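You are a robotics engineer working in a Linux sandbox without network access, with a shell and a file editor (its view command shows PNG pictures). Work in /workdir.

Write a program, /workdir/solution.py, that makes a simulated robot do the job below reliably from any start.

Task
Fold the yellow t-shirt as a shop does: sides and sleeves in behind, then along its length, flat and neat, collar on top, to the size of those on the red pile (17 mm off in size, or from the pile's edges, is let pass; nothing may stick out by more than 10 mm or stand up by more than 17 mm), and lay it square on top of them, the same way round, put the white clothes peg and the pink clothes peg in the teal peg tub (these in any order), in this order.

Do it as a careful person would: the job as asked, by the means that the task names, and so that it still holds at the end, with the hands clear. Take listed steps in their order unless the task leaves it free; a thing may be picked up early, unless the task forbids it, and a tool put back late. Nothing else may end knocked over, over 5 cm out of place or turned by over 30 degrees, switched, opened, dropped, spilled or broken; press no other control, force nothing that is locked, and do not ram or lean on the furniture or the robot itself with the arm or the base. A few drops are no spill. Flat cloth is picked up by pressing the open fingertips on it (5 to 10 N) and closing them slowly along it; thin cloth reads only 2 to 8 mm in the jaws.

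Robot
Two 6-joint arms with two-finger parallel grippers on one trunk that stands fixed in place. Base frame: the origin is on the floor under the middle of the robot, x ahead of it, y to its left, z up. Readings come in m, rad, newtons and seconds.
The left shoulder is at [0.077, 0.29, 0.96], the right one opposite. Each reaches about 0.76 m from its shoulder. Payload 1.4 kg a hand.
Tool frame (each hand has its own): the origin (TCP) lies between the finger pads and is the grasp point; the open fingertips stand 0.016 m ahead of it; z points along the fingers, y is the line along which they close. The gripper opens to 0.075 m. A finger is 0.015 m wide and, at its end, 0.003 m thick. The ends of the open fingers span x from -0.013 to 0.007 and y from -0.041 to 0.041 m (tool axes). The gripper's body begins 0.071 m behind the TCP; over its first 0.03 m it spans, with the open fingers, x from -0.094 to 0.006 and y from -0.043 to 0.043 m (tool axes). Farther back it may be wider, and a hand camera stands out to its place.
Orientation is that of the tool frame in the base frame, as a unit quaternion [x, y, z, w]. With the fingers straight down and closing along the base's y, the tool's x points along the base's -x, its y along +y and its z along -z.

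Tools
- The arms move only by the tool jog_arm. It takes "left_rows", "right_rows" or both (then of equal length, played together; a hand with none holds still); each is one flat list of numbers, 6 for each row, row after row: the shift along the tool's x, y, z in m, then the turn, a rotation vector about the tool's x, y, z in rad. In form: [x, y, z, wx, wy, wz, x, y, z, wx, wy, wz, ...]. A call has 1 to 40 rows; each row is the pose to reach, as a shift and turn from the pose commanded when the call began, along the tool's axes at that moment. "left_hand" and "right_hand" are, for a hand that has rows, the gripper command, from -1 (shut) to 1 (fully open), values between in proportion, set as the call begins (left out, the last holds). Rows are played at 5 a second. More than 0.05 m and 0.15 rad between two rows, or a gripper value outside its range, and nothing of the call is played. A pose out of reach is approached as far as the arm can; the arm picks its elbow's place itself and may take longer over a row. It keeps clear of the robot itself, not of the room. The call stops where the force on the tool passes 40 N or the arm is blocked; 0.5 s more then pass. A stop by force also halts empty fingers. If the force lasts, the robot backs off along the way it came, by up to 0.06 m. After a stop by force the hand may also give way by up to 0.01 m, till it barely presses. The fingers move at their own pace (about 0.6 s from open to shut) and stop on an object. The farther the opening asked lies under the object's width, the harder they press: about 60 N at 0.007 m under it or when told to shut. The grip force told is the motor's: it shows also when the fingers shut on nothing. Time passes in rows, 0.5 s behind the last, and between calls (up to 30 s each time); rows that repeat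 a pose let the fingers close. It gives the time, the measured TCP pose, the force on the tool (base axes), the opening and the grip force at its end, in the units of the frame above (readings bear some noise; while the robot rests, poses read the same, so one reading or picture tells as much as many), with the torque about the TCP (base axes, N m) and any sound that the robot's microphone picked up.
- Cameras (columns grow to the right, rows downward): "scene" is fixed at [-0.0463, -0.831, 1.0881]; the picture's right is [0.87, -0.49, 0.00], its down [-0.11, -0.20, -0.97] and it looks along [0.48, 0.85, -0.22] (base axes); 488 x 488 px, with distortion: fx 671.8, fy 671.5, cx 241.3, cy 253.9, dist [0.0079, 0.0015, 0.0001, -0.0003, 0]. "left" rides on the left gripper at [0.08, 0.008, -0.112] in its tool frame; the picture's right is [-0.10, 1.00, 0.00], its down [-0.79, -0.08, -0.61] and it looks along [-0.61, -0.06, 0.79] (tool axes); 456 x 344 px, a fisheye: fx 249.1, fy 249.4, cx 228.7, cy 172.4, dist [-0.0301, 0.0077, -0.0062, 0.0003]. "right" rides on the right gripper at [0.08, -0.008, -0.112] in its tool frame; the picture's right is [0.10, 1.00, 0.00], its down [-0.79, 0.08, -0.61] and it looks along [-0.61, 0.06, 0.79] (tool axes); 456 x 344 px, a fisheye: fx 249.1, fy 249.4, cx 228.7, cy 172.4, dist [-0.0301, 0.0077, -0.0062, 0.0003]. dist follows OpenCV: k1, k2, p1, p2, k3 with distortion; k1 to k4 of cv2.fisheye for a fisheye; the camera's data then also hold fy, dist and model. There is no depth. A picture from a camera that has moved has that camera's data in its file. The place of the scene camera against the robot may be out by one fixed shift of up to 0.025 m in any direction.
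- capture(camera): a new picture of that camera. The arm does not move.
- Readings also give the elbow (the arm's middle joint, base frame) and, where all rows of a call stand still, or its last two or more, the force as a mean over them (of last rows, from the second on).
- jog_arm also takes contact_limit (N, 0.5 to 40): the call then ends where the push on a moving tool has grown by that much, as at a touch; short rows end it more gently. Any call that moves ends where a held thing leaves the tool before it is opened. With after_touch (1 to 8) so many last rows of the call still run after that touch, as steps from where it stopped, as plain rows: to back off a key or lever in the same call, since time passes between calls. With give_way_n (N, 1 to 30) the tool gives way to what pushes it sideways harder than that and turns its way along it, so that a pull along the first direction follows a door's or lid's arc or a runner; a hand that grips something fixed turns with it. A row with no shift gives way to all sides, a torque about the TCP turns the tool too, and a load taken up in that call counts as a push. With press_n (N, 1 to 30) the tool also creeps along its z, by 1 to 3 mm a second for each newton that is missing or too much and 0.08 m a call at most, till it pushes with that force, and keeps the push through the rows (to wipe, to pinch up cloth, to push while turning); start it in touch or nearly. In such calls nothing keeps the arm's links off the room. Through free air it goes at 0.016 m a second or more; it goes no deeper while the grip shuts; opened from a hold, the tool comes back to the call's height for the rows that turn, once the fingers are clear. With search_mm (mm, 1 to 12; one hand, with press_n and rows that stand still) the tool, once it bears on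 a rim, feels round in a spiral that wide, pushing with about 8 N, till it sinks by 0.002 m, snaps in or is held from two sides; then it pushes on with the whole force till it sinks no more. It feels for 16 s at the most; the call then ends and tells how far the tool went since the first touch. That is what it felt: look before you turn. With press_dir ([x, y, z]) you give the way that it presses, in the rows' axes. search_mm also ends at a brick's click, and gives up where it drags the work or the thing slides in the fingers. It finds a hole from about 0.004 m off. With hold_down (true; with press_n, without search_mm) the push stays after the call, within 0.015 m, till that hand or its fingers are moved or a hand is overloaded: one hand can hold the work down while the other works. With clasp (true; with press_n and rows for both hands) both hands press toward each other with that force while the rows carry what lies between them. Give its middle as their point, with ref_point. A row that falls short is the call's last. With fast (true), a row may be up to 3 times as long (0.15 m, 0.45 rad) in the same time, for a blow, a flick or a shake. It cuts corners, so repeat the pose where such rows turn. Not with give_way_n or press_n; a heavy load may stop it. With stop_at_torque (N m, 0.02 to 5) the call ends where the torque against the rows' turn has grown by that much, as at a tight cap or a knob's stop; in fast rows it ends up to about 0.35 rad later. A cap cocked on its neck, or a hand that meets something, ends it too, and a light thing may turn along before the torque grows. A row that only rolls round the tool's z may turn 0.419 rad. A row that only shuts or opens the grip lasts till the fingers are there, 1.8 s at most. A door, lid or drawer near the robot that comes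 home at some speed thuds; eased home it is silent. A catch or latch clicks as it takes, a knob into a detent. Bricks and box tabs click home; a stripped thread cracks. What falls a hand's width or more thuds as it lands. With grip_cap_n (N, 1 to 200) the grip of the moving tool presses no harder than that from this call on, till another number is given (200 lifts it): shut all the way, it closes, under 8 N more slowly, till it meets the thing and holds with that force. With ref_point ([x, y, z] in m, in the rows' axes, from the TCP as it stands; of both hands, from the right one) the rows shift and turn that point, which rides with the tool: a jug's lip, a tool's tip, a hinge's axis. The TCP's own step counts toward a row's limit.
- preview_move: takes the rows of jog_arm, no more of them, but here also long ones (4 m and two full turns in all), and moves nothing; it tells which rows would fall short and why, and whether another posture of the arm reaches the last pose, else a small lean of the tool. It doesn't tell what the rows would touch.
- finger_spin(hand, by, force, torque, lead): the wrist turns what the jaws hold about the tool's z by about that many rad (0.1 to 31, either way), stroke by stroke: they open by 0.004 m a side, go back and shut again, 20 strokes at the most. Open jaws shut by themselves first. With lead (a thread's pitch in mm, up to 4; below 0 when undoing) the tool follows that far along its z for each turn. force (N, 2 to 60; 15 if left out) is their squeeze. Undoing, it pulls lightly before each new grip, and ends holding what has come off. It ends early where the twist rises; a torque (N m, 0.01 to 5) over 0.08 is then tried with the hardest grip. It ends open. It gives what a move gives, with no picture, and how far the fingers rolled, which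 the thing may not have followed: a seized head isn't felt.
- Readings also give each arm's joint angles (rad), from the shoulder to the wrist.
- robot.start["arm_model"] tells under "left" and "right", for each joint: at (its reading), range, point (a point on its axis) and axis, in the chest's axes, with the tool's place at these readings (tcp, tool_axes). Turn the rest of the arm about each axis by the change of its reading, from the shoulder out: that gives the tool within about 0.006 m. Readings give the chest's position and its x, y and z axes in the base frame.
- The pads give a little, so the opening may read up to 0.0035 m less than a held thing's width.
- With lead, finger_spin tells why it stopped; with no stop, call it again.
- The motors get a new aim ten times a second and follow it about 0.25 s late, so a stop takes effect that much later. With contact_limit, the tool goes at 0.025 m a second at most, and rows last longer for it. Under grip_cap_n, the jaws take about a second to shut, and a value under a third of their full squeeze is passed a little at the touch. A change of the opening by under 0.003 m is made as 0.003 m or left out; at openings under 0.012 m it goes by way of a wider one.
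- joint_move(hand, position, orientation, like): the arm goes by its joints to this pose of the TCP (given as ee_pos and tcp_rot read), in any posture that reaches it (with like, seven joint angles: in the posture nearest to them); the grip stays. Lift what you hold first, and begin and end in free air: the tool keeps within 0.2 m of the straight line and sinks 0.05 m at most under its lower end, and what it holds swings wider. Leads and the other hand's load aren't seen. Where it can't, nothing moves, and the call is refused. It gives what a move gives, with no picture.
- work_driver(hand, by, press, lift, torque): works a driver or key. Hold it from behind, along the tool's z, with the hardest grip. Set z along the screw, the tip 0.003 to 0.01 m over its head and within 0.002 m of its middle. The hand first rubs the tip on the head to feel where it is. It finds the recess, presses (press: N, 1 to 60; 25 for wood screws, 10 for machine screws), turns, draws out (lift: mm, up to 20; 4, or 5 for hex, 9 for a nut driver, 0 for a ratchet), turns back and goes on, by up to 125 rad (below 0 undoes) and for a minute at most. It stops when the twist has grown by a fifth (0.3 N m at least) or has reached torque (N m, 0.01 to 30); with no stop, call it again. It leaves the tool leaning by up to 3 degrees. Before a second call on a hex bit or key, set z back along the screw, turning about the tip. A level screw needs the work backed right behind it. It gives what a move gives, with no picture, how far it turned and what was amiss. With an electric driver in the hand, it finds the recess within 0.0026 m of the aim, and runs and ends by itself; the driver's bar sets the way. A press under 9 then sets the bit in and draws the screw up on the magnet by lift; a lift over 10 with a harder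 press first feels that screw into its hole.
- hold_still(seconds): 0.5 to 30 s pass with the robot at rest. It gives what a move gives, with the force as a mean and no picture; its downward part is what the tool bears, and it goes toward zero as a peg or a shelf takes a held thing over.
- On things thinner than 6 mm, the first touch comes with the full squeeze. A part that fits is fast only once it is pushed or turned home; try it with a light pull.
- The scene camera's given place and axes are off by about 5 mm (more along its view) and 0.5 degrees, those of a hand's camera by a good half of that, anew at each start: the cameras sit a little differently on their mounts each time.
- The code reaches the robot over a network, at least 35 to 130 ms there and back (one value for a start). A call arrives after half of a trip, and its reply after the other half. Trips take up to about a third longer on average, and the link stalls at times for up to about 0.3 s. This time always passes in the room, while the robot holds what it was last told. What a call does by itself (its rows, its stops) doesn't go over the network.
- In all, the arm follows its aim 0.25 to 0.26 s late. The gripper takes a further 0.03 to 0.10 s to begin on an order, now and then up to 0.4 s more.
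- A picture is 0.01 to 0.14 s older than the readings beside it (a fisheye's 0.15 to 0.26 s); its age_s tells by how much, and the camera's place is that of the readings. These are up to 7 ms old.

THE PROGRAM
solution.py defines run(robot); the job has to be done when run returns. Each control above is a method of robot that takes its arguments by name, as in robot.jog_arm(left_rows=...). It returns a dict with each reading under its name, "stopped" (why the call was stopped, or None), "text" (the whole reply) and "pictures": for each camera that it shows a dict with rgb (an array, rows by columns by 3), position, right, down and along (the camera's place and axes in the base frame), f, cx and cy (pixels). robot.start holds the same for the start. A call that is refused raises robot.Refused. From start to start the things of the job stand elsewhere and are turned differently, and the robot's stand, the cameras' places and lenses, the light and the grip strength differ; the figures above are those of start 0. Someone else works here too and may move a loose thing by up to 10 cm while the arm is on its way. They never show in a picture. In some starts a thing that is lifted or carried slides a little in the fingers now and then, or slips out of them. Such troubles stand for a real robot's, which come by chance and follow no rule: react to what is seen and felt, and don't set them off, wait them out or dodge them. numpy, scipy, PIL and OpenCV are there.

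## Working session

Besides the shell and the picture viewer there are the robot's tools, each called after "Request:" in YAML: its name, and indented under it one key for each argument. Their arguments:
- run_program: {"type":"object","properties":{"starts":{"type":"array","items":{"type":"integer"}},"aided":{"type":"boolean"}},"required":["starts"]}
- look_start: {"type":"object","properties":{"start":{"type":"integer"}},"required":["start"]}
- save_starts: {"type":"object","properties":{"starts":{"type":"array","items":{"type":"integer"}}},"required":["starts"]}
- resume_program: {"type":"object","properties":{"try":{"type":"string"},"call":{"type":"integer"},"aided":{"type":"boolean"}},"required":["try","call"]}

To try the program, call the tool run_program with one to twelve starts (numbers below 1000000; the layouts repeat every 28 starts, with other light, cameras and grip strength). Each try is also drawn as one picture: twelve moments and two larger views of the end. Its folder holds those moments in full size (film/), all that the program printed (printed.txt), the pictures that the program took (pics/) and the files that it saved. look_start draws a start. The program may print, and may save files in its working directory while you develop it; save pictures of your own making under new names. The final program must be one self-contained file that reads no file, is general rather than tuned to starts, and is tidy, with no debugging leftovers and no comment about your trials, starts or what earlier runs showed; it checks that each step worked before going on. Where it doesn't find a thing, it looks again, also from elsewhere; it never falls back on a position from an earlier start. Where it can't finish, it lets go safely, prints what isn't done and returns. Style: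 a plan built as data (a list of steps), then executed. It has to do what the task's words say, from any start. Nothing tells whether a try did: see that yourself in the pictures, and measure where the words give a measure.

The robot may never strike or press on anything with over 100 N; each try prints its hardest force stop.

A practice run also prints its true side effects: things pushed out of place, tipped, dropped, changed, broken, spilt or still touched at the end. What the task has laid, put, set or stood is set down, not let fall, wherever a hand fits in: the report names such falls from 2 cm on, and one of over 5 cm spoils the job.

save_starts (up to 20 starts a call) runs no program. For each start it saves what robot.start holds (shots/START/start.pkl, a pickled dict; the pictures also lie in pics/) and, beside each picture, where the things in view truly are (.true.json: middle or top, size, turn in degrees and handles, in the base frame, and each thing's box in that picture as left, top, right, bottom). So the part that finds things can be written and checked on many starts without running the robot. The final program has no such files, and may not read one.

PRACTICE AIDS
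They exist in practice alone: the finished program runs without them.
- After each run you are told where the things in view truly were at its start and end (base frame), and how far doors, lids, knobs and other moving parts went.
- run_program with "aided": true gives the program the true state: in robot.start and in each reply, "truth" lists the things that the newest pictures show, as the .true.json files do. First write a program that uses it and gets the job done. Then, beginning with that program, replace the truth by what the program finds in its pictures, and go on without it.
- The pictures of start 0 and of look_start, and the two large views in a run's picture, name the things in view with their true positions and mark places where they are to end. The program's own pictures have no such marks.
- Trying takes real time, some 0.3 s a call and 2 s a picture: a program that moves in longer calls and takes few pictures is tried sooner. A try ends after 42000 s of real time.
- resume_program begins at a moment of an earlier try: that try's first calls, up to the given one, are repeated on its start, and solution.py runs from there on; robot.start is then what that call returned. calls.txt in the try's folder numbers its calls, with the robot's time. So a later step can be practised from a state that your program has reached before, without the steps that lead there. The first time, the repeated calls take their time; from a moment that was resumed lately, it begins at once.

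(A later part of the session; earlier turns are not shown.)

```bash
cd /workdir && cat src/d_survey.py src/f_shapes.py
```

```text
# ---------------------------------------------------------------- survey and calibration

# name: height of its middle, least and greatest area seen from above, share of table around it, weight
LANDMARKS = {"white peg": (0.008, 4e-4, 3e-3, 0.7, 1.0), "pink peg": (0.008, 4e-4, 3e-3, 0.7, 1.0),
             "tub": (0.02, 5e-3, 2.5e-2, 0.4, 0.5), "pile": (0.021, 3e-2, 8e-2, 0.4, 0.3)}


def find_landmarks(view, colours):
    """Outlines, on the table, of the things that this view shows whole."""
    clear, found = view.clear(), {}
    for name, (height, least, most, surround, _) in LANDMARKS.items():
        mask = cv2.morphologyEx(colours.things[name].astype(np.uint8), cv2.MORPH_CLOSE, np.ones((5, 5)))
        for contour in cv2.findContours(mask, cv2.RETR_EXTERNAL, cv2.CHAIN_APPROX_NONE)[0]:
            pixels = contour[:, 0]
            if len(pixels) < 25 or not clear[pixels[:, 1], pixels[:, 0]].all():
                continue
            outline = cv2.convexHull(view.ground(pixels, height).astype(np.float32))[:, 0]
            if not least < cv2.contourArea(outline) < most or norm(outline.mean(0) - [0.5, 0.0]) > 0.7:
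                continue
            body = cv2.fillConvexPoly(np.zeros_like(mask), cv2.convexHull(contour), 1)
            ring = cv2.dilate(body, np.ones((13, 13))) > cv2.dilate(body, np.ones((7, 7)))
            if colours.table[ring].mean() > surround:
                found[name] = outline
    return found


def centroid(outline):
    m = cv2.moments(np.float32(outline) * 1000)
    return np.array([m["m10"], m["m01"]]) / m["m00"] / 1000


def find_table_edge(view, colours):
    """Pixels on the rim of the table."""
    labels, _ = ndimage.label(ndimage.binary_opening(colours.table, iterations=2))
    table = ((np.bincount(labels.ravel()) > 1500)[labels] & (labels > 0)).astype(np.uint8)
    if not table.any():
        return np.zeros((0, 2))
    pixels = np.vstack([c[:, 0] for c in cv2.findContours(table, cv2.RETR_EXTERNAL, cv2.CHAIN_APPROX_NONE)[0]])
    places = view.ground(pixels)
    far = norm(places - view.position[:2])
    hull = cv2.convexHull(places[far < max(1.5, far.min() + 0.1)].astype(np.float32))
    things = colours.shirt | colours.things["tub"] | colours.things["pile"]
    usable = view.clear() & (cv2.dilate(things.astype(np.uint8), np.ones((11, 11))) == 0)
    kept = np.flatnonzero((far < 0.9) & usable[pixels[:, 1], pixels[:, 0]])[::6]
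    pixels = pixels[[i for i in kept if cv2.pointPolygonTest(hull, places[i].tolist(), True) < 0.012]]
    if not len(pixels):
        return np.zeros((0, 2))
    slope = np.stack(np.gradient(cv2.GaussianBlur(table.astype(np.float32), (0, 0), 3))[::-1], -1)
    normals, steps = unit(slope[pixels[:, 1], pixels[:, 0]]), np.arange(-4, 4.1, 0.5)
    across = (pixels[:, None] + normals[:, None] * steps[:, None]).astype(np.float32)
    profile = cv2.remap(colours.smooth, across, None, cv2.INTER_LINEAR, borderMode=cv2.BORDER_REPLICATE)
    change = (np.diff(profile, axis=1)**2).sum(2)**2 + 1e-9
    return pixels + normals * (change @ (steps[1:] - 0.25) / change.sum(1))[:, None]


class Survey:
    """Fits the table's edges, the things on it and both arms' errors to many views at once."""

    def __init__(self, rig):
        self.rig, self.views = rig, []
        self.table = None  # turn, front edge, right edge, back edge, thickness
        self.places = {}

    def add(self, view):
        colours = Colours(view.image())
        view.rim = view.lens.rays(find_table_edge(view, colours))
        view.marks = {name: unit((above(centroid(outline), LANDMARKS[name][0]) - view.position) @ view.axes)
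                      for name, outline in find_landmarks(view, colours).items()}
        self.views.append(view)

    def guess(self):
        for name, (height, *_) in LANDMARKS.items():
            seen = [v.ground(v.lens.pixels(v.marks[name]), height) for v in self.views if name in v.marks]
            if seen:
                self.places[name] = np.median(seen, axis=0)
        rim = np.vstack([v.ground(v.lens.pixels(v.rim)) for v in self.views])
        bins = np.arange(-1.5, 1.5, 0.01)

        def votes(values):
            return ndimage.gaussian_filter1d(np.histogram(values, bins)[0].astype(float), 1.5)

        turn = max(np.arange(-0.5, 1.1, 0.01), key=lambda a: (votes(rim @ heading(a))**2).sum()
                   + (votes(rim @ left_of(heading(a)))**2).sum())
        depth, along = rim @ heading(turn), rim @ left_of(heading(turn))
        middle = np.mean(list(self.places.values()), axis=0) @ heading(turn)
        front, back = bins[votes(depth[depth < middle]).argmax()], bins[votes(depth[depth > middle + 0.3]).argmax()]
        right = bins[votes(along[(depth > front + 0.08) & (depth < back - 0.08)]).argmax()]
        self.table = np.array([turn, front, right, back, 0.02])

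    def misfit(self, view, twist, scene, lines=None):
        """Pixel errors of one view, their weights, and the table edge that each rim pixel lies on."""
        position, axes = view.position + twist[:3], rot_of(twist[3:]) @ view.axes
        inward = np.r_[heading(scene[0]), 0]
        along = np.array([-inward[1], inward[0], 0])
        outward, offsets = np.array([-inward, -along, inward]), scene[1:4] * [-1, -1, 1]
        anchors = outward * offsets[:, None] + UP * (TABLE - scene[4] * (outward @ position > offsets))[:, None]
        errors = view.rim @ axes.T @ unit(np.cross(anchors - position, [along, inward, along])).T
        lines = abs(errors).argmin(1) if lines is None else lines
        errors, weights = [errors[np.arange(len(lines)), lines]], [np.full(len(lines), 0.4)]
        for i, name in enumerate(self.places):
            if name in view.marks:
                point = above(scene[5 + 2 * i:7 + 2 * i], LANDMARKS[name][0])
                errors.append(unit((point - position) @ axes) - view.marks[name])
                weights.append(np.full(3, LANDMARKS[name][4]))
        return np.concatenate(errors) * view.lens.focal[0], np.concatenate(weights), lines

    @staticmethod
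    def sensitivity(view):
        """How the camera's place and turn change with each of its arm's errors."""
        points, axes, tool = skeleton(view.arm.base, view.q)
        joints = np.c_[np.cross(axes, view.position - points), axes]
        return np.vstack([joints, np.c_[tool.T, 0 * tool], np.c_[0 * tool, tool.T],
                          (joints * gravity_load(points, axes, tool)[:, None])[1:5],
                          joints * view.way[:, None], np.eye(6)[:3]]).T

    def adjust(self):
        """Robust Gauss-Newton; gives the median error in pixels."""
        self.guess()
        scene = np.r_[self.table, np.ravel(list(self.places.values()))]
        n, m, arms = len(scene), len(Arm.ERROR_SPREAD), self.rig.arms
        prior = np.r_[np.ones(n), np.tile(Arm.ERROR_SPREAD, 2)**-2.0]
        wobble = np.diag(np.repeat([0.0005, 0.001], 3)**-2.0)
        for scale in (30, 15, 8, 4, 2, 1.5, 1.5):
            hessian, slope = np.diag(prior), prior * np.r_[np.zeros(n), arms[0].error, arms[1].error]
            left_over = []
            for view in self.views:
                errors, weights, lines = self.misfit(view, np.zeros(6), scene)
                weights = weights / (1 + (errors / scale)**2)
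                change = np.array([self.misfit(view, d[:6], scene + d[6:], lines)[0] - errors
                                   for d in 1e-6 * np.eye(6 + n)]).T * 1e6 * weights[:, None]
                own = change[:, :6]
                jacobian = np.c_[change[:, 6:], own @ self.sensitivity(view)]
                reduced = jacobian - own @ np.linalg.solve(own.T @ own + wobble, own.T @ jacobian)
                index = np.r_[:n, n + m * arms.index(view.arm) + np.arange(m)]
                hessian[np.ix_(index, index)] += reduced.T @ jacobian
                slope[index] += reduced.T @ (errors * weights)
                left_over += list(abs(errors))
            step = -np.linalg.solve(hessian, slope)
            scene += step[:n]
            for arm, change in zip(arms, step[n:].reshape(2, m)):
                arm.error += change
            for view in self.views:
                view.place()
        self.table, self.places = scene[:5], dict(zip(self.places, scene[5:].reshape(-1, 2)))
        return np.median(left_over)

    def sweep(self, arm):
        for swing, roll in ((0.5, 0.0), (0.0, 1.0), (-0.3, -1.0), (-0.7, 0.0)):
            self.add(self.rig.view_from(arm, np.array([swing * arm.sign, 0.1, 1.2, 1.4, 0.0, roll])))
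        self.rig.rest(arm)

    def circle(self, arm, count, seed):
        """Views of the things from varied postures."""
        rig = self.rig
        quality = rig.outlook_quality(arm, on_plane(list(self.places.values()), 0.0))
        merit = np.minimum(quality, 0.3).sum(1) + np.random.default_rng(seed).uniform(0, 0.1, len(quality))
        postures = rig.outlooks[arm][0][np.argsort(-merit)[:len(merit) // 3]]
        chosen = [postures[0]]
        while len(chosen) < count:
            gaps = norm((postures[:, None] - chosen) * [1, 1.5, 1.5, 1, 1, 0.5]).min(1)
            chosen.append(postures[gaps.argmax()])
        while chosen:
            self.add(rig.view_from(arm, chosen.pop(int(abs(np.array(chosen) - arm.aim).max(1).argmin()))))
        rig.rest(arm)

    def run(self):
        for arm in self.rig.arms:
            self.rig.get_in_step(arm, arm.rest_joints())
        for arm in self.rig.arms:
            self.sweep(arm)
        if not any(view.marks for view in self.views):
            raise Trouble("nothing of the job is in sight")
        self.guess()
        for seed in range(3):
            for arm in self.rig.arms:
                self.circle(arm, 16, seed)
            self.fit = self.adjust()
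            if self.fit < 0.8 and len(self.places) == len(LANDMARKS):
                return
        raise Trouble("the table and the things on it could not be measured")

    def margin(self, places):
        """How far inside the table's edges these places are."""
        inward = heading(self.table[0])
        depth, along = places @ inward, places @ left_of(inward)
        return np.minimum(np.minimum(depth - self.table[1], self.table[3] - depth), along - self.table[2])


# ---------------------------------------------------------------- outlines and patterns

class Line:
    """Evenly spaced points along a line, with the normals to its right."""

    def __init__(self, corners, step=0.004):
        corners = np.asarray(corners, float)
        along = np.r_[0, np.cumsum(norm(np.diff(corners, axis=0)))]
        marks = np.linspace(0, along[-1], max(int(along[-1] / step), 1) + 1)
        knots = np.array([np.interp(marks, along, column) for column in corners.T]).T
        self.points, self.normals = (knots[1:] + knots[:-1]) / 2, unit(np.diff(knots, axis=0))[:, ::-1] * [1, -1]

    def __add__(self, other):
        joined = copy.copy(self)
        joined.points, joined.normals = np.r_[self.points, other.points], np.r_[self.normals, other.normals]
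        return joined


class Frame:
    """Where a pattern lies on the table."""

    def __init__(self, origin, turn):
        self.origin, self.turn = np.asarray(origin, float), turn
        self.across, self.up = self.axes = rot_z(turn)[:2, :2].T

    def __call__(self, *local):
        return self.origin + np.squeeze(local) @ self.axes

    def local(self, places):
        return (places - self.origin) @ self.axes.T


class Outline:
    """The rim of the largest patch of a mask."""

    def __init__(self, mask, grid):
        contours = cv2.findContours(mask.astype(np.uint8), cv2.RETR_EXTERNAL, cv2.CHAIN_APPROX_NONE)[0]
        contour = max(contours, key=cv2.contourArea)
        self.grid, self.area = grid, cv2.contourArea(contour) * grid.cell**2
        self.mask = cv2.drawContours(np.zeros(mask.shape, np.uint8), [contour], 0, 1, -1)
        rim = ndimage.gaussian_filter1d(grid.places(contour[:, 0]), 0.002 / grid.cell, axis=0, mode="wrap")
        line = Line(np.r_[rim, rim[:1]], 0.002)
        self.normals = unit(ndimage.gaussian_filter1d(line.normals, 1.5, axis=0, mode="wrap"))
        self.points = line.points + self.normals * grid.cell / 2
        self.centre = centroid(self.points)
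        self.tree = cKDTree(np.c_[self.points, 0.008 * self.normals])

    def misses(self, pattern, frame):
        """For each point of the placed pattern, how far off the rim is in place and direction, and its index."""
        return self.tree.query(np.c_[frame(pattern.points), 0.008 * pattern.normals @ frame.axes])

    def agreement(self, pattern, frame, tolerance=0.005):
        return np.exp(-0.5 * (self.misses(pattern, frame)[0] / tolerance)**2).mean()

    def refine(self, pattern, frame, reach=0.015):
        for scale in np.geomspace(reach, 0.004, 8):
            misses, nearest = self.misses(pattern, frame)
            points, normals = frame(pattern.points), pattern.normals @ frame.axes
            pivot = points.mean(0)
            rows = np.c_[normals, (left_of((points - pivot).T).T * normals).sum(1)]
            weighted = rows.T / (1 + (misses / scale)**2)**2
            step = np.linalg.solve(weighted @ rows + np.diag([0.3, 0.3, 0.003]),
                                   weighted @ ((self.points[nearest] - points) * normals).sum(1))
            frame = Frame(pivot + step[:2] + rot_z(step[2])[:2, :2] @ (frame.origin - pivot), frame.turn + step[2])
        return frame

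    def find(self, pattern, count=8):
        """The frames in which the pattern fits best, best first."""
        points, normals, peaks = self.points[::2], self.normals[::2], []
        pivot = pattern.points.mean(0)
        for turn in np.arange(0, 2 * np.pi, 0.1):
            frame = Frame((0, 0), turn)
            i, j = np.nonzero(normals @ (pattern.normals @ frame.axes).T > 0.95)
            votes, xs, ys = np.histogram2d(*(points[i] - frame(pattern.points - pivot)[j] - self.centre).T,
                                           np.arange(-0.4, 0.4, 0.008))
            votes = cv2.GaussianBlur(votes, (0, 0), 1)
            x, y = np.unravel_index(votes.argmax(), votes.shape)
            peaks.append((votes.max(), Frame(self.centre + [xs[x] + 0.004, ys[y] + 0.004] - frame(pivot), turn)))
        frames = [self.refine(pattern, frame) for _, frame in sorted(peaks, key=lambda peak: -peak[0])[:count]]
        return sorted(frames, key=lambda frame: -self.agreement(pattern, frame))


def mirrored(corners):
    return [(-x, y) for x, y in corners[::-1]]


def both_sides(corners):
    return {1: Line(corners), -1: Line(mirrored(corners))}


# The flat shirt: x runs across it and y up from the middle of its hem.
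HALF_BODY, ARMPIT, NECK_PEAK = 0.159, 0.258, (0.051, 0.437)
SHOULDER_END, CUFF = (0.137, 0.394), [(0.195, 0.240), (0.240, 0.311)]
HALF_COLLAR = [(0.075, 0.421), (0.060, 0.427), NECK_PEAK, (0.036, 0.429), (0.02, 0.425), (0.0, 0.423)]
COLLAR = Line(HALF_COLLAR + mirrored(HALF_COLLAR))
SLOPES = both_sides([SHOULDER_END, HALF_COLLAR[0]])
SLEEVES = both_sides([(HALF_BODY, ARMPIT), *CUFF, (0.21, 0.343), (0.173, 0.373), SHOULDER_END])
SIDES = both_sides([(HALF_BODY, 0.0), (HALF_BODY, ARMPIT - 0.02)])
HEMS = both_sides([(0.0, 0.0), (HALF_BODY, 0.0)])
YOKE = COLLAR + SLOPES[1] + SLOPES[-1]
BODY = YOKE + SIDES[1] + SIDES[-1] + HEMS[1] + HEMS[-1]
```

```bash
cd /workdir && cat dev/xlib.py dev/hooks.py dev/build.sh dev/show.sh dev/off.py dev/lay.py dev/sheet.py; for i in 7 8 9 10 11 12 13 14 15 16 17; do echo "#### x$i"; cat dev/x$i.py; done
```

```text
def through(stations, step):
    stations = {a: np.array(s, float) for a, s in stations.items()}
    lengths = np.max([norm(np.diff(s * [1, 1, 1, .06, .08][:s.shape[1]], axis=0)) for s in stations.values()], axis=0) + 1e-6
    along = np.r_[0, np.cumsum(lengths / step)]
    marks = np.linspace(0, along[-1], int(np.ceil(along[-1])) + 1)
    return {a: np.array([np.interp(marks, along, c) for c in s.T]).T + np.eye(s.shape[1])[2] * TABLE for a, s in stations.items()}
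class X:
    def __init__(s, robot):
        s.spy = Spy(robot); s.L = s.spy.log; s.rig = Rig(s.spy); s.sv = Survey(s.rig); s.n = 0; cal = '/workdir/dev/cal/%d.pkl' % START
        if s.spy.calls and os.path.exists(cal):
            s.rig.left.error, s.rig.right.error, s.sv.table, s.sv.places, s.sv.fit, T = pickle.load(open(cal, 'rb')); s.spy.truth = {**T, **s.spy.truth}
            for a in s.rig.arms: s.rig.get_in_step(a, a.read.copy())
        else:
            s.sv.run(); T = dict(s.spy.truth); pickle.dump((s.rig.left.error, s.rig.right.error, s.sv.table, s.sv.places, s.sv.fit, T), open(cal, 'wb'))
        s.store = []; s.blocks = list(TRUNK)
        if T:
            A = np.array([T[k]['centre'][:2] for k in ('white clothes peg', 'pink clothes peg', 'teal peg tub')]); B = np.array([s.sv.places[k] for k in ('white peg', 'pink peg', 'tub')])
            s.turn = np.mean([a.error[0] for a in s.rig.arms]); s.shift = (B - A @ rot_z(s.turn)[:2, :2].T).mean(0)
            s.blocks += [Block(s.sv.places['pile'], np.radians(T['folded red t-shirt']['yaw']), (.1, .12), .782), Block(s.sv.places['tub'], 0, (.06, .06), .78)]
    def keys(s):
        t = s.spy.truth['yellow t-shirt']; return np.array(t['own_corners'] + [t['neck'], t['centre']]) @ rot_z(s.turn).T + np.r_[s.shift, -TABLE]
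    def look(s, centre=None, half=.27, count=3, arm=None, stereo=False, z=.005):
        rig = s.rig; arm = arm or rig.left; rig.rest(rig.other(arm))
        c = s.keys()[5, :2] if centre is None else np.array(centre)
        pts = Grid(c, half, half / 7).all_places().reshape(-1, 2); pts = pts[norm(pts - c) < half * 1.15]
        views = rig.look_at(arm, pts, count); g = Grid(c, half + .04, (half + .04) / 250); img, _ = top_view(views, g, z + .042 * (s.blocks[2].gap(c) < 0))
        s.mask = Colours(img).shirt; s.grid = g; s.o = Outline(ndimage.binary_opening(s.mask), g); K = s.keys(); s.n += 1; t = s.spy.truth['yellow t-shirt']
        s.store.append(dict(views=[(v.arm.side, v.rgb, v.position, v.axes, v.shut) for v in views], K=K, c=c)); pickle.dump(s.store, open('looks.pkl', 'wb'))
        for i, k in enumerate(K[:5]):
            u = tuple(g.pixels(k).astype(int)); cv2.circle(img, u, 3, (255, 0, 0), -1); cv2.putText(img, 'hHsSn'[i], u, 0, .6, (255, 0, 0), 1)
        P = g.all_places()[ndimage.binary_opening(s.mask, iterations=2)]; size = sorted(cv2.minAreaRect(np.float32(P * 1000))[1])
        cv2.putText(img, '%d/%d %.2f h%.0f %.0fx%.0f' % (START, s.n, t['lies_open'], 1000 * (t['top_z'] - TABLE), *size), (5, 20), 0, .7, (255, 255, 255), 2)
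        if stereo:
            base = .042 * (s.blocks[2].gap(c) < 0); Q = rig.outlook_quality(arm, on_plane(P[::len(P) // 60], 0)); order = list(np.argsort(-np.log(Q + .05).sum(1))); C = rig.outlooks[arm][1]; ch = [order[0]]
            for _ in range(3): ch.append(next(i for i in order if norm(C[ch] - C[i]).min() > .09))
            V = [rig.view_from(arm, q - arm.joint_error(q)) for q in rig.outlooks[arm][0][ch]]; h, sc = height_map(V + views[:1], g, base, base + .06); h = h - base + .004
            s.store[-1]['stereo'] = [(v.arm.side, v.rgb, v.position, v.axes, v.shut) for v in V]; pickle.dump(s.store, open('looks.pkl', 'wb'))
            im = cv2.applyColorMap(np.clip(h / .05 * 255, 0, 255).astype(np.uint8), cv2.COLORMAP_JET)[..., ::-1] * ((sc > .2) & s.mask)[..., None]; im = np.ascontiguousarray(im)
            im[-12:] = cv2.applyColorMap(np.linspace(0, 255, g.size).astype(np.uint8)[None], cv2.COLORMAP_JET)[..., ::-1]
            cv2.putText(im, str(np.percentile(h[ndimage.binary_erosion(s.mask, iterations=6)] * 1000, [10, 50, 90, 99]).round()), (5, 20), 0, .7, (255, 255, 255), 2); save('look%02d_1' % s.n, im)
        save('look%02d' % s.n, img); s.L('look', s.n, t['lies_open'], t['top_z'], K)
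    def take(s, ways, opening=.03, force=7, shift=False, need=0):
        rig = s.rig; rig.rest(*[a for a in rig.arms if a not in ways])
        for _ in range(3):
            c = Course(ways, s.blocks, True); s.L('course', c.cost, c.fault)
            if rig.play({a: t[:TRANSIT_ROWS + 1] for a, t in c.tracks.items()}, {a: opening for a in ways}): break
        rig.play({a: t[np.r_[TRANSIT_ROWS + 1:PINCH_ROW + 1, PINCH_ROW, PINCH_ROW]] for a, t in c.tracks.items()}, push=np.r_[np.zeros(PINCH_ROW - TRANSIT_ROWS), force * .4, force])
        rig.play({a: t[[PINCH_ROW + shift] * 2] for a, t in c.tracks.items()}, {a: 0 for a in ways}, force); s.L('pinched', [a.width for a in ways], [a.pose()[0].round(3).tolist() for a in ways])
        if need:
            for a in ways: s.n += 1; save('look%02d' % s.n, cv2.resize(rig.snap(a).rgb[40:240, 128:328], (500, 500), interpolation=cv2.INTER_CUBIC))
        if min(a.width for a in ways) < need: s.release(*ways); return False
        rig.play({a: t[PINCH_ROW + 1:] for a, t in c.tracks.items()}); return True
    def film(s, tracks, every=5):
        n = len(next(iter(tracks.values())))
        for i in range(0, n, every):
            s.rig.play({a: t[i:i + every] for a, t in tracks.items()}); s.spy.capture(camera='scene')
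    def go(s, ways):
        c = Course(ways, s.blocks, False); s.L('course', c.cost, c.fault); s.rig.play(c.tracks)
    def release(s, *arms, opening=.03):
        s.L('release', [a.width for a in arms], [a.pose()[0].round(3).tolist() for a in arms]); W = {}
        for a in arms:
            p, T = a.aimed_pose(); W[a] = Way(p + np.outer([0, .005, .02, .04, .05], -T[:, 2]) + np.outer([0, 0, .002, .015, .05], UP), angle_of(T[:, 1]), .2, np.arcsin(T[2, 1]))
        s.rig.play(Course(W, s.blocks, False).tracks, {a: opening for a in arms})
    def ways(s, stations, step, twist=.3):
        return {a: Way(p[:, :3], p[:, 3], twist, p[:, 4] if p.shape[1] > 4 else 0) if p.shape[1] > 3 else Way(p) for a, p in through(stations, step).items()}
def height_map(views, grid, low=0.0, high=0.05):
    places = grid.all_places(); levels = np.arange(low - 0.006, high, 0.002)
    def blur(a, s): return cv2.GaussianBlur(a, (0, 0), s)
    prepared = []
    for view in views:
        light = np.log(view.image()[..., :2].mean(2) + 8)
        detail = blur(light, 0.7) - blur(light, 2.5)
        prepared.append((np.tanh(detail / (2 * np.median(abs(detail)) + 1e-4) / 2), ndimage.binary_erosion(view.clear(), iterations=3).astype(np.float32)))
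    scores = []; w = 0.006 / grid.cell
    for level in levels:
        laid = []
        for view, (detail, clear) in zip(views, prepared):
            at = view.pixels(on_plane(places, level)).astype(np.float32)
            laid.append(cv2.remap(detail * clear, at, None, cv2.INTER_LINEAR))
        power = [blur(a * a, w) + 0.01 for a in laid]
        scores.append(sum(blur(laid[i] * laid[j], w) / np.sqrt(power[i] * power[j]) for i, j in itertools.combinations(range(len(laid)), 2)))
    scores = ndimage.gaussian_filter1d(np.array(scores), 0.7, axis=0)
    return levels[scores.argmax(0)], scores.max(0)
def packet(x):
    K = x.keys(); P = x.o.points; c = x.o.centre; a = angle_of(K[4, :2] - c) - np.pi / 2; N = np.arctan2(*x.o.normals.T[::-1])
    for _ in range(4): d = wrap(N - a, np.pi / 2); a += np.median(d[abs(d) < .3])
    f = Frame(c, a); Q = f.local(P); m = abs(Q[:, 1]) < .06; lo, hi = np.median(Q[m & (Q[:, 0] < 0), 0]), np.median(Q[m & (Q[:, 0] > 0), 0]); y0 = np.median(Q[(abs(Q[:, 0]) < .06) & (Q[:, 1] < 0), 1])
    x.L('packet', hi - lo, Q[:, 1].max() - y0, a); return Frame(f((lo + hi) / 2, y0), a), (hi - lo) / 2
def pile_of(x): return Frame(x.sv.places['pile'], np.radians(x.spy.truth['folded red t-shirt']['yaw']) + x.turn)
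import os, time, pickle
START = int(os.getcwd().split('start')[-1].split('_')[0]) if 'start' in os.getcwd() else -1
class Spy:
    def __init__(s, robot):
        s.r = robot; s.start = robot.start; s.Refused = robot.Refused; s.calls = 0
        if 'arm_model' not in s.start or s.start.get('time_s', 1) > 0:
            s.start = robot.hold_still(seconds=.5); s.start['pictures'] = {c: robot.capture(camera=c)['pictures'][c] for c in ('left', 'right')}; s.calls = 3
        s.last = s.start; s.truth = {}; s.t0 = time.time(); s.f = open('log.txt', 'w'); s.see(robot.start)
    def see(s, r):
        for t in r.get('truth', [])[::-1]:
            if 'centre' in t: s.truth[t['name']] = t
    def log(s, *a):
        print('[%.0f|%.0f|c%d]' % (time.time() - s.t0, s.last['time_s'], s.calls), *[np.round(x, 4 if isinstance(x, float) else 3).tolist() if isinstance(x, (np.ndarray, float)) else x for x in a], file=s.f, flush=True)
    def __getattr__(s, n):
        def f(**k):
            r = getattr(s.r, n)(**k); s.see(r); s.calls += 1
            if 'time_s' in r:
                s.last = r
                extra = [l for l in r['text'].split('\n') if not l.startswith(('left_', 'right_', 'chest', 'time_s', 'stops so')) and 'joints allow' not in l]
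                if extra or r['stopped']: s.log('   !!', n, r['stopped'], extra)
            return r
        return f
def save(name, img): cv2.imwrite(name + '.png', np.clip(img[..., ::-1], 0, 255).astype(np.uint8))
#!/bin/bash
# usage: build.sh experiment.py
cd /workdir; cat src/[a-y]_*.py dev/hooks.py "$@" > solution.py; python3 -m py_compile solution.py
#!/bin/bash
# show.sh [cols] [size]: log and looks of the newest run
cd /workdir; R=$(ls -d runs/* | tail -1); date; echo $R; for f in $R/pics/*scene.png; do [ -f $f ] && cp $f $R/look99_$(basename $f); done; grep -v ' look ' $R/log.txt | cut -c1-${3:-130}; tail -n 5 $R/printed.txt; python3 dev/sheet.py "$R/look*.png" ${1:-3} ${2:-500}
# offline access to the sources and to saved looks
import glob,pickle,os,sys
exec(''.join(open(f).read() for f in sorted(glob.glob('/workdir/src/[a-y]_*.py'))))
def save(name, img): cv2.imwrite('/workdir/pics/'+name + '.png', np.clip(img[..., ::-1], 0, 255).astype(np.uint8))
_S=pickle.load(open('/workdir/shots/0/start.pkl','rb'))
ARMS={s:Arm(s,_S) for s in ('left','right')}
def views_of(look):
    out=[]
    for t in look['views']:
        v=View(ARMS[t[0]],t[1]); v.position,v.axes,v.shut=t[2:5]; out.append(v)
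    return out
def looks(run): return pickle.load(open(glob.glob('/workdir/runs/'+run+'*/looks.pkl')[0],'rb'))
import json
def layout(n):
    T=[]
    for f in sorted(glob.glob('/workdir/shots/%d/pics/*.true.json'%n)):
        d=json.load(open(f)); T+=d if isinstance(d,list) else d['things']
    out={}
    for t in T:
        if 'centre' in t and (t['name'] not in out or t['centre'][2]>out[t['name']]['centre'][2]): out[t['name']]=t
    return out
import sys,glob,cv2,numpy as np,re
# sheet.py 'glob' cols size
fs=sorted(sum([glob.glob('/workdir/'+g) for g in sys.argv[1].split(',')],[]),key=lambda f:[int(x) for x in re.findall(r'\d+',f)])
cols=int(sys.argv[2]);sz=int(sys.argv[3]); ims=[cv2.imread(f) for f in fs]; h=sz*ims[0].shape[0]//ims[0].shape[1]
ims=[cv2.resize(i,(sz,h),interpolation=cv2.INTER_AREA if sz<i.shape[1] else cv2.INTER_CUBIC) for i in ims]
while len(ims)%cols: ims.append(0*ims[0])
cv2.imwrite('/workdir/pics/tmp.png',np.vstack([np.hstack(ims[i:i+cols]) for i in range(0,len(ims),cols)]));print(len(fs))
#### x7
def run(robot):
    x = X(robot); rig = x.rig; l, r = rig.arms
    x.look((.45, .19), .25, 3); f = x.o.find(BODY)[0]; x.L('fit', x.o.agreement(BODY, f))
    s = f(-.125, .39); h = x.o.points[(x.o.points @ (-f.across - f.up)).argmax()] + .009 * (f.across + f.up); w = norm(s - h) - .005
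    R = [(*s, -.003, 0), (.3, .04, .1, 0), (.42, -.02, .3, .7), (.55, .03, .44, 1.57), (.7, .03, .42, 1.57), (.7, .03, .34, 1.57), (.38, .03, .06, 1.57), (.26, .03, .008, 1.57)]
    L = [(*h, -.003, 1.3), (.62, .08, .1, 1.5), (.6, .27, .3, 2.2)] + [(p[0] - .02, p[1] + w, p[2], 3.14) for p in R[3:]]
    x.take(x.ways({l: L, r: R}, .055, .7), .035); x.release(l, r); x.look((.43, .2), .25, 4)
    f = x.o.find(BODY)[0]; x.L('fit', x.o.agreement(BODY, f)); ims = []
    for i, (a, b, opening, force, cl) in enumerate([(-.09, .012, .025, 7, 0), (.09, .012, .04, 7, 0), (-.03, .012, .025, 14, 0), (.03, .012, .025, 4, 0), (0, .008, .035, 7, 1.57)]):
        p = f(a, b); x.take(x.ways({l: [(*p, -.003, cl), (*p, .03, cl)]}, .03, .1), opening, force); ims.append(rig.snap(l).rgb[40:240, 130:330])
        x.go(x.ways({l: [(*p, .03, cl), (*p, .004, cl)]}, .03, .1)); x.release(l)
    save('pinches', np.hstack(ims)); x.look((.43, .2), .25, 3)
#### x8
def run(robot):
    x = X(robot); rig = x.rig; l, r = rig.arms; C = (.43, .22)
    HALF = COLLAR + SLOPES[-1] + SIDES[-1] + HEMS[-1]
    x.look(C, .24, 3); f = x.o.find(HALF)[0]; x.L('fit', x.o.agreement(HALF, f))
    s = f(-.097, .399); h = f(-.097, .012); w = norm(s - h)
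    R = [(*s, -.003, 1.57), (*s, .12, 1.57), (.55, .03, .38, 1.57), (.68, .03, .37, 1.57), (.68, .03, .3, 1.57), (.37, .03, .06, 1.57), (.25, .03, .008, 1.57)]
    L = [(*h, -.003, 1.57), (*h, .12, 1.57)] + [(p[0], p[1] + w, p[2], 1.57) for p in R[2:]]
    x.take(x.ways({l: L, r: R}, .055, .3), .04); x.release(l, r); x.look(C, .24, 3)
    f = x.o.find(HALF)[0]; x.L('fit', x.o.agreement(HALF, f))
    def roll(p, q, normal, rise):
        d = angle_of(p - q); a = wrap(angle_of(normal) - d, np.pi)
        x.take(x.ways({l: [(*(p + (q - p) * t), h, d + a * (1 - 2 * t)) for t, h in ((0, -.003), (.03, .015), (.3, rise), (.7, rise), (1, .012))]}, .02, .25), .036); x.release(l); x.look(C, .24, 2)
    roll(f(-.148, .012), f(-.055, .035), f.across, .035)
    roll(f(-.212, .285), f(.01, .285), f(-.85, -.53) - f.origin, .05)
#### x9
def run(robot):
    x = X(robot); rig = x.rig; l, r = rig.arms; C = (.4, .22)
    HALF = COLLAR + SLOPES[-1] + SIDES[-1] + HEMS[-1] + SLEEVES[-1]
    x.look(C, .23, 3); f = x.o.find(HALF)[0]; x.L('fit', x.o.agreement(HALF, f))
    P = f.local(x.o.points); T = P[P[:, 0].argmin()] + [.014, .002]; H = P[P.sum(1).argmin()] + [.012, .014]; x.L(T, H)
    def roll(p, q, a, rise):
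        d = angle_of(p - q)
        return [(*(p + (q - p) * t), h, d + a * (1 - 2 * t)) for t, h in ((0, -.003), (.03, .015), (.3, rise), (.7, rise), (1, .02))]
    m = lambda p: f(-.2 - p[0] - .015, p[1])
    x.take(x.ways({l: roll(f(H), m(H), 0, .04), r: roll(f(T), m(T), -.6, .08)}, .02, .2), .038); x.release(l, r); x.look(C, .23, 2, stereo=True)
    P = f.local(x.o.points); mid = P[(P[:, 1] > .3) & (P[:, 1] < .38), 0]; lo, hi = np.median(mid[mid < 0]) + .013, np.median(mid[mid > 0]) - .013; x.L(lo, hi)
    x.take(x.ways({a: roll(f(u, .402), f(u, -.005), 0, .14) for a, u in ((l, lo), (r, hi))}, .035, .2), .045); x.release(l, r, opening=.04); x.look((.35, .33), .16, 2, stereo=True)
    x.L(x.spy.truth['yellow t-shirt'])
#### x10
def run(robot):
    spy = Spy(robot); rig = Rig(spy); l, r = rig.arms; rng = np.random.default_rng(START); out = []
    for a in rig.arms: rig.get_in_step(a, inverse(a.base, np.array([.3, .42 * a.sign, 1.0]), tool_frame(0, .3)))
    for n in range(500):
        call = {}; Q = {}; A, B = (l, r) if n % 2 else (r, l)
        while True:
            c = np.array([rng.uniform(.3, .55), rng.uniform(-.15, .25), rng.uniform(.75, .9)]); d = np.r_[heading(rng.uniform(0, 3.14)), 0] * B.sign
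            T = {a: rot_of(rng.normal(0, .2, 3)) @ tool_frame(a.bearing(c), rng.uniform(-.2, .8), rng.uniform(-1.8, 1.8)) for a in rig.arms}
            qa = inverse(A.base, c, T[A]); qb = np.array([inverse(B.base, c + d * s, T[B]) for s in np.linspace(.26, .04, 34)])
            if all((q > JOINT_LOW).all() and (q < JOINT_HIGH).all() for q in (qa, qb)) and (c + .26 * d)[0] > .2: break
        Q[A.side] = np.r_[np.linspace(A.aim, qa, 7)[1:], [qa] * 34]; Q[B.side] = np.r_[np.linspace(B.aim, qb[0], 7)[1:], qb]
        for a in rig.arms: call[a.side + '_rows'] = rig.rows(a, a.aim, Q[a.side])
        try: t = robot.preview_move(**call)['text']
        except robot.Refused as e: t = 'REFUSED ' + str(e)
        out.append((Q, t))
    pickle.dump(out, open('prev.pkl', 'wb'))
#### x11
def run(robot):
    x = X(robot); rig = x.rig; l, r = rig.arms; C = (.33, .21)
    x.look(C, .23, 2); P = x.o.points; K = x.keys()
    top = P[(P[:, 1] < .12) & (P[:, 1] > .04), 0]; c = top.mean(); lo, hi = np.median(top[top < c]) + .02, np.median(top[top > c]) - .017; y0, y1 = K[4, 1] + .022, np.percentile(P[:, 1], 95)
    def roll(p, q, rise):
        p, q = np.array(p), np.array(q); return [(*(p + (q - p) * t), h, angle_of(p - q)) for t, h in ((0, -.003), (.02, .015), (.2, rise), (.8, rise), (1, .025))]
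    x.take(x.ways({a: roll((u, y0), (u + .015, y1 - .005), .09) for a, u in ((l, lo), (r, hi))}, .03, .3), .045); x.release(l, r, opening=.04); C = (.33, .31); x.look(C, .16, 2, stereo=True)
    c = x.o.centre
    for d in ((0, 0), (0, -.08), (-.05, .03), (.05, .03)):
        W = Course({l: Way([above(c + d, .012)] * 2 + [above(c + d, .05), above(c + d, .09)], 0, 1, tilt=.3)}, x.blocks, True)
        t = W.tracks[l]; rig.play({l: t[np.r_[4:PINCH_ROW + 2, PINCH_ROW + 1, PINCH_ROW + 1:len(t)]]}, {l: .04}, push=np.r_[np.zeros(PINCH_ROW - 3), 5, 10, 10, 0, 0])
    x.look(C, .16, 2, stereo=True)
    P = x.o.points; yf = np.percentile(P[:, 1], 8); e = P[(P[:, 1] > yf + .015) & (P[:, 1] < yf + .06), 0]; c = e.mean(); lo, hi = np.median(e[e < c]) + .02, np.median(e[e > c]) - .02; w = (hi - lo) / 2
    pile = Frame(x.sv.places['pile'], np.radians(x.spy.truth['folded red t-shirt']['yaw']) + x.turn); x.L(pile.origin, pile.up, lo, hi, yf)
    a0, a1 = 0., pile.turn; m0 = np.array([(lo + hi) / 2, yf + .012])
    S = [(m0, -.003, a0), (m0 + [0, .005], .02, a0), (m0 + [.02, .07], .15, a0), (m0 + [.06, .07], .3, a0), (pile(0, .06), .3, a1), (pile(0, .07), .25, a1), (pile(0, .03), .18, a1), (pile(0, -.03), .11, a1), (pile(0, -.11), .055, a1)]
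    x.take(x.ways({a: [(*Frame(p, t)(u, 0), h, t + np.pi / 2) for p, h, t in S] for a, u in ((l, -w), (r, w))}, .025, .3), .045); x.release(l, r, opening=.04); x.look(pile.origin, .17, 2, arm=r, stereo=True)
    P = pile.local(x.o.points); yf = np.percentile(P[:, 1], 8); c = pile.local(x.o.centre)[0]
    S = [(pile(c, yf + .015), .04), (pile(c, yf + .02), .06), (pile(0, 0), .2), (pile(0, .06), .31), (pile(0, .07), .25), (pile(0, .03), .18), (pile(0, -.03), .11), (pile(0, -.11), .055)]
    x.take(x.ways({r: [(*p, h, a1 + np.pi / 2) for p, h in S]}, .025, .15), .05); x.release(r, opening=.04); x.look(pile.origin, .17, 2, arm=r, stereo=True)
    x.L(x.spy.truth['yellow t-shirt'])
#### x12
def run(robot):
    x = X(robot); rig = x.rig; l, r = rig.arms; C = (.43, .22)
    HALF = COLLAR + SLOPES[-1] + SIDES[-1] + HEMS[-1]
    x.look(C, .24, 2); f = x.o.find(HALF)[0]; x.L('fit', x.o.agreement(HALF, f))
    s = f(-.104, .396); h = f(-.104, .012); w = norm(s - h)
    R = [(*s, -.003, 1.57), (*s, .12, 1.57)] + [(u, .02, z, 1.57) for u, z in ((.45, .37), (.56, .37), (.55, .34), (.21, .14), (.21, .10), (.3, .07), (.46, .05), (.52, .018))]
    L = [(*h, -.003, 1.57), (*h, .12, 1.57)] + [(p[0], p[1] + w, p[2], 1.57) for p in R[2:]]
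    x.take(x.ways({l: L, r: R}, .04, .3), .04); x.release(l, r); x.look(C, .24, 2, stereo=True)
    P = x.o.points; yf = np.percentile(P[:, 1], 93) - .205; e = P[abs(P[:, 1] - yf) < .02, 0]; c = e.mean(); lo, hi = np.median(e[e < c]) + .014, np.median(e[e > c]) - .014; w = (hi - lo) / 2
    pile = Frame(x.sv.places['pile'], np.radians(x.spy.truth['folded red t-shirt']['yaw']) + x.turn); x.L(pile.origin, pile.up, lo, hi, yf)
    a0, a1 = -np.pi / 2, pile.turn; m0 = np.array([(lo + hi) / 2, yf]); a0 = -np.pi
    S = [(m0, -.003, a0), (m0, .02, a0), (m0 + [0, -.04], .12, a0), (m0 + [0, -.13], .22, a0), (m0 + [0, -.18], .3, a0), (pile(0, .06), .3, a1), (pile(0, .1), .27, a1), (pile(0, .05), .2, a1), (pile(0, -.03), .12, a1), (pile(0, -.11), .055, a1)]
    x.take(x.ways({a: [(*Frame(p, t)(u, 0), h, t) for p, h, t in S] for a, u in ((l, -w), (r, w))}, .025, .25), .045); x.release(l, r, opening=.03); x.look(pile.origin, .17, 2, arm=r, stereo=True)
    x.L(x.spy.truth['yellow t-shirt'])
#### x13
def roll(p, q, a, rise, end=.02):
    d = angle_of(p - q)
    return [(*(p + (q - p) * t), h, d + a * (1 - 2 * t)) for t, h in ((0, -.003), (.03, .015), (.3, rise), (.7, rise), (1, end))]
def run(robot):
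    x = X(robot); rig = x.rig; l, r = rig.arms; C = (.43, .22)
    HALF = COLLAR + SLOPES[-1] + SIDES[-1] + HEMS[-1]
    x.look(C, .24, 3); f = x.o.find(HALF)[0]; x.L('fit', x.o.agreement(HALF, f))
    s = f(-.118, .391); h = f(-.118, .012); w = norm(s - h)
    R = [(*s, -.003, 1.57), (*s, .12, 1.57), (.55, .03, .38, 1.57), (.68, .03, .38, 1.57), (.68, .03, .33, 1.57), (.38, .03, .06, 1.57), (.26, .03, .012, 1.57)]
    L = [(*h, -.003, 1.57), (*h, .12, 1.57)] + [(p[0], p[1] + w, p[2], 1.57) for p in R[2:]]
    x.take(x.ways({l: L, r: R}, .05, .3), .04); x.release(l, r); C = (.41, .22); x.look(C, .23, 3)
    HALF = HALF + SLEEVES[-1]; f = x.o.find(HALF)[0]; x.L('fit', x.o.agreement(HALF, f))
    P = f.local(x.o.points); T = P[P[:, 0].argmin()] + [.014, .002]; H = P[P.sum(1).argmin()] + [.012, .014]; x.L(T, H)
    m = lambda p: f(-.227 - p[0], p[1])
    x.take(x.ways({l: roll(f(H), m(H), 0, .035), r: roll(f(T), m(T), -.6, .07)}, .02, .2), .038); x.release(l, r); C = (.35, .22); x.look(C, .22, 3, stereo=True)
    P = f.local(x.o.points); mid = P[(P[:, 1] > .34) & (P[:, 1] < .39), 0]; lo, hi = np.median(mid[mid < 0]), np.median(mid[mid > 0]); x.L(lo, hi)
    W = {}
    for a, u, sg in ((l, lo, -1), (r, hi, 1)):
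        d = angle_of(f.up); tw = -sg * .7; u -= sg * .014
        W[a] = [(*f(u - sg * i, y), z, d + tw * k) for i, y, z, k in ((0, .4, -.003, 1), (0, .41, .02, 1), (.003, .5, .05, 1), (.003, .47, .075, .6), (.003, .36, .085, -.4), (.003, .2, .07, -1), (.003, .115, .025, -1))]
    x.take(x.ways(W, .025, .25), .042); x.release(l, r); x.look((.35, .23), .17, 2, stereo=True)
    x.L(x.spy.truth['yellow t-shirt'])
#### x14
def run(robot):
    x = X(robot); rig = x.rig; l, r = rig.arms; C = (.35, .2)
    x.look(C, .23, 3); K = x.keys(); hem = (K[0, :2] + K[1, :2]) / 2; f = Frame(hem, angle_of(K[4, :2] - hem) - np.pi / 2); f = Frame(f(0, f.local(x.o.points)[:, 1].min() + .002), f.turn)
    P = f.local(x.o.points); mid = P[(P[:, 1] > .34) & (P[:, 1] < .39), 0]; lo, hi = np.median(mid[mid < 0]), np.median(mid[mid > 0]); x.L(lo, hi)
    W = {}
    for a, u, sg in ((l, lo, -1), (r, hi, 1)):
        d = angle_of(f.up); tw = -sg * .7; u -= sg * .014; y0 = P[abs(P[:, 0] - u) < .004, 1].max() - .013; x.L(y0)
        W[a] = [(*f(u - sg * i, y), z, d + tw * k) for i, y, z, k in ((0, y0, -.003, 1), (0, .41, .02, 1), (.003, .50, .055, 1), (.003, .47, .08, .6), (.003, .36, .09, -.4), (.003, .2, .075, -1), (.003, .115, .028, -1))]
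    x.take(x.ways(W, .025, .25), .042); x.spy.capture(camera='left'); x.spy.capture(camera='right'); x.spy.capture(camera='scene'); x.release(l, r); x.look((.35, .2), .17, 2, stereo=True)
    x.L(x.spy.truth['yellow t-shirt'])
#### x15
def run(robot):
    x = X(robot); rig = x.rig; l, r = rig.arms
    x.look(None, .16, 1, z=.022); f, w = packet(x); p = f(w - .012, .1); a = f.turn
    x.take(x.ways({l: [(*p, -.003, a), (*p, .02, a), (*(p + [.05, -.03]), .03, a - .4), (*(p + [.07, -.1]), .03, a - .9), (*(p + [.06, -.17]), .03, a - 1.3), (*(p + [.06, -.19]), .01, a - 1.3)]}, .02, .15), .05); x.release(l, opening=.04)
    x.look(None, .16, 1, z=.022, stereo=True); f, w = packet(x); pile = pile_of(x); w -= .012
    m0, a0, a1 = f(0, .165), f.turn, pile.turn
    S = [(m0, -.003, a0), (m0, .02, a0), (f(0, .12), .12, a0), (f(0, .06), .2, a0), (f(0, .06), .25, a0), (pile(0, -.13), .25, a1), (pile(0, -.12), .21, a1), (pile(0, -.03), .15, a1), (pile(0, .045), .08, a1), (pile(0, .06), .052, a1)]
    x.take(x.ways({a: [(*Frame(p, t)(u, 0), h, t) for p, h, t in S] for a, u in ((l, -w), (r, w))}, .022, .25), .05); x.spy.capture(camera='scene'); x.release(l, r, opening=.04); x.look(pile.origin, .17, 2, arm=r, stereo=True, z=.015)
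    x.L(x.spy.truth['yellow t-shirt'])
#### x16
def run(robot):
    x = X(robot); rig = x.rig; l, r = rig.arms
    x.look(None, .16, 1, z=.02); f, w = packet(x); a = f.turn + np.pi
    for d in (.012, .018):
        p = f(w - d, .1); q = f(w - d - .012, .1)
        if x.take(x.ways({l: [(*p, -.003, a, 0), (*q, -.003, a, 0), (*q, .015, a, 0), (*(p + [.05, -.03]), .025, a - .4, .3), (*(p + [.07, -.1]), .025, a - .9, .6), (*(p + [.06, -.17]), .025, a - 1.3, .8), (*(p + [.06, -.19]), .012, a - 1.3, .9)]}, .015, .15), .05, need=.0037): break
    else: return
    x.release(l, opening=.02)
    x.look(None, .16, 1, z=.02, stereo=True); f, w = packet(x); pile = pile_of(x)
    m0, a0, a1 = f(0, .16), f.turn, pile.turn
    for d in (.012, .018):
        S = [(m0, -.003, a0, .0, 0), (m0, -.003, a0, .014, 0), (m0, .02, a0, .018, 0), (f(0, .12), .12, a0, .018, .2), (f(0, .06), .2, a0, .016, .4), (f(0, .06), .25, a0, .016, .4), (pile(0, -.13), .25, a1, .016, .4), (pile(0, -.12), .21, a1, .016, .5), (pile(0, -.04), .15, a1, .016, .7), (pile(0, .035), .08, a1, .016, .9), (pile(0, .048), .055, a1, .016, 1.)]
        if x.take(x.ways({a: [(*Frame(p, t)(u * (w - i - d), 0), h, t + np.pi * (u > 0), k) for p, h, t, i, k in S] for a, u in ((l, -1), (r, 1))}, .018, .2), .05, need=.0037): break
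    else: return
    x.spy.capture(camera='scene'); x.release(l, r, opening=.02); x.look(pile.origin, .17, 2, arm=r, stereo=True, z=.015); x.spy.capture(camera='scene')
#### x17
def run(robot):
    spy = Spy(robot); rig = Rig(spy); sv = Survey(rig); out = {}
    try: sv.run()
    except Trouble as e: spy.log('TROUBLE', e)
    spy.log(len(sv.views), sv.fit, sv.table, {k: v.round(3).tolist() for k, v in sv.places.items()})
    pack = lambda V: [(v.arm.side, v.rgb, v.position, v.axes, v.shut, v.q, v.way) for v in V]
    out = dict(views=pack(sv.views), table=sv.table, places=sv.places, errors=[a.error for a in rig.arms])
    for name, half in (('pile', .15), ('tub', .07), ('white peg', .05), ('pink peg', .05)):
        if name in sv.places:
            c = sv.places[name]; arm = min(rig.arms, key=lambda a: a.distance(c)); rig.rest(rig.other(arm))
            Q = rig.outlook_quality(arm, on_plane(Grid(c, half, half / 3).all_places().reshape(-1, 2), .02)); order = list(np.argsort(-np.log(Q + .05).sum(1))); C = rig.outlooks[arm][1]; ch = [order[0]]
            for _ in range(2): ch.append(next(i for i in order if norm(C[ch] - C[i]).min() > .09))
            out[name] = dict(views=pack([rig.view_from(arm, q - arm.joint_error(q)) for q in rig.outlooks[arm][0][ch]]))
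    out['truth'] = spy.truth; out['start'] = robot.start; pickle.dump(out, open('/workdir/dev/sv/%d.pkl' % START, 'wb'))
```

View /workdir/start0/pics/000_scene.png

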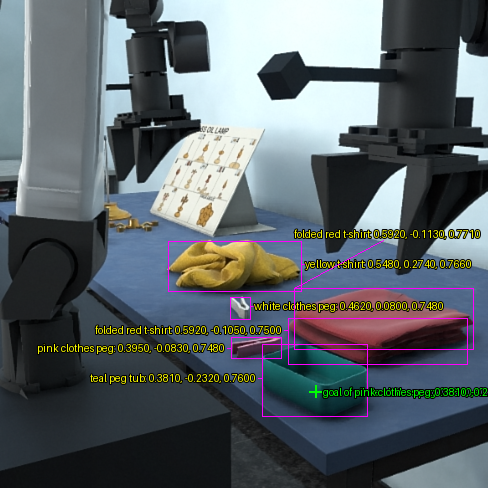

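```bash
cd /workdir && ls pics runs; cat shots/0/pics/*scene*.true.json | head -c 5000
```

```text
pics:
all_left_0.png
all_left_12.png
all_left_24.png
all_right_0.png
all_right_12.png
all_right_24.png
all_scene_0.png
all_scene_12.png
all_scene_24.png
layouts.png
tmp.png

runs:
002_start1
004_start0
005_start0
005_start13
005_start7
005_start9
006_start10
006_start23
006_start3
007_start10
007_start122
007_start150
007_start178
007_start206
007_start234
007_start262
007_start290
007_start318
007_start38
007_start66
007_start94
008_start150
009_start38
010_start38
011_start38
012_start38
013_start38
014_start38
015_start38
016_start0
017_start38
018_start38
019_start38
020_start0
020_start1
021_start38
022_start38
023_start38
024_start38
025_start38
026_start38
027_start11
027_start13
027_start14
027_start15
027_start16
027_start17
027_start18
027_start19
027_start2
027_start22
027_start5
027_start6
{"time_s": 0.0, "things": [{"name": "yellow t-shirt", "centre": [0.548, 0.274, 0.766], "corners": [[0.515, 0.179, 0.771], [0.672, 0.221, 0.747], [0.544, 0.389, 0.748], [0.431, 0.271, 0.745]], "top_z": 0.813, "own_corners": [[0.567, 0.274, 0.741], [0.516, 0.317, 0.741], [0.483, 0.344, 0.745], [0.635, 0.227, 0.741]], "lies_open": 0.24, "neck": [0.51, 0.383, 0.741], "box": [168, 241, 301, 291]}, {"name": "white clothes peg", "centre": [0.462, 0.08, 0.748], "size": [0.07, 0.021, 0.016], "yaw": -107.0, "tilt": 0, "foot_top_z": [0.74, 0.756], "box": [230, 297, 250, 319]}, {"name": "teal peg tub", "top": [0.381, -0.232, 0.744], "size": [0.1, 0.066], "yaw": -80.0}, {"name": "pink clothes peg", "centre": [0.395, -0.083, 0.748], "size": [0.07, 0.021, 0.016], "yaw": -3.0, "tilt": 0, "foot_top_z": [0.74, 0.756], "box": [231, 337, 281, 358]}, {"name": "teal peg tub", "centre": [0.381, -0.232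, 0.76], "size": [0.11, 0.075, 0.04], "yaw": -80.0, "tilt": 0, "foot_top_z": [0.74, 0.78], "box": [262, 344, 367, 416]}, {"name": "folded red t-shirt", "centre": [0.592, -0.113, 0.771], "size": [0.189, 0.229, 0.021], "yaw": -83.0, "tilt": 0, "foot_top_z": [0.761, 0.782], "box": [294, 288, 473, 349]}, {"name": "folded red t-shirt", "centre": [0.592, -0.105, 0.75], "size": [0.189, 0.229, 0.021], "yaw": -85.0, "tilt": 0, "foot_top_z": [0.738, 0.762], "box": [288, 318, 467, 364]}]}
```

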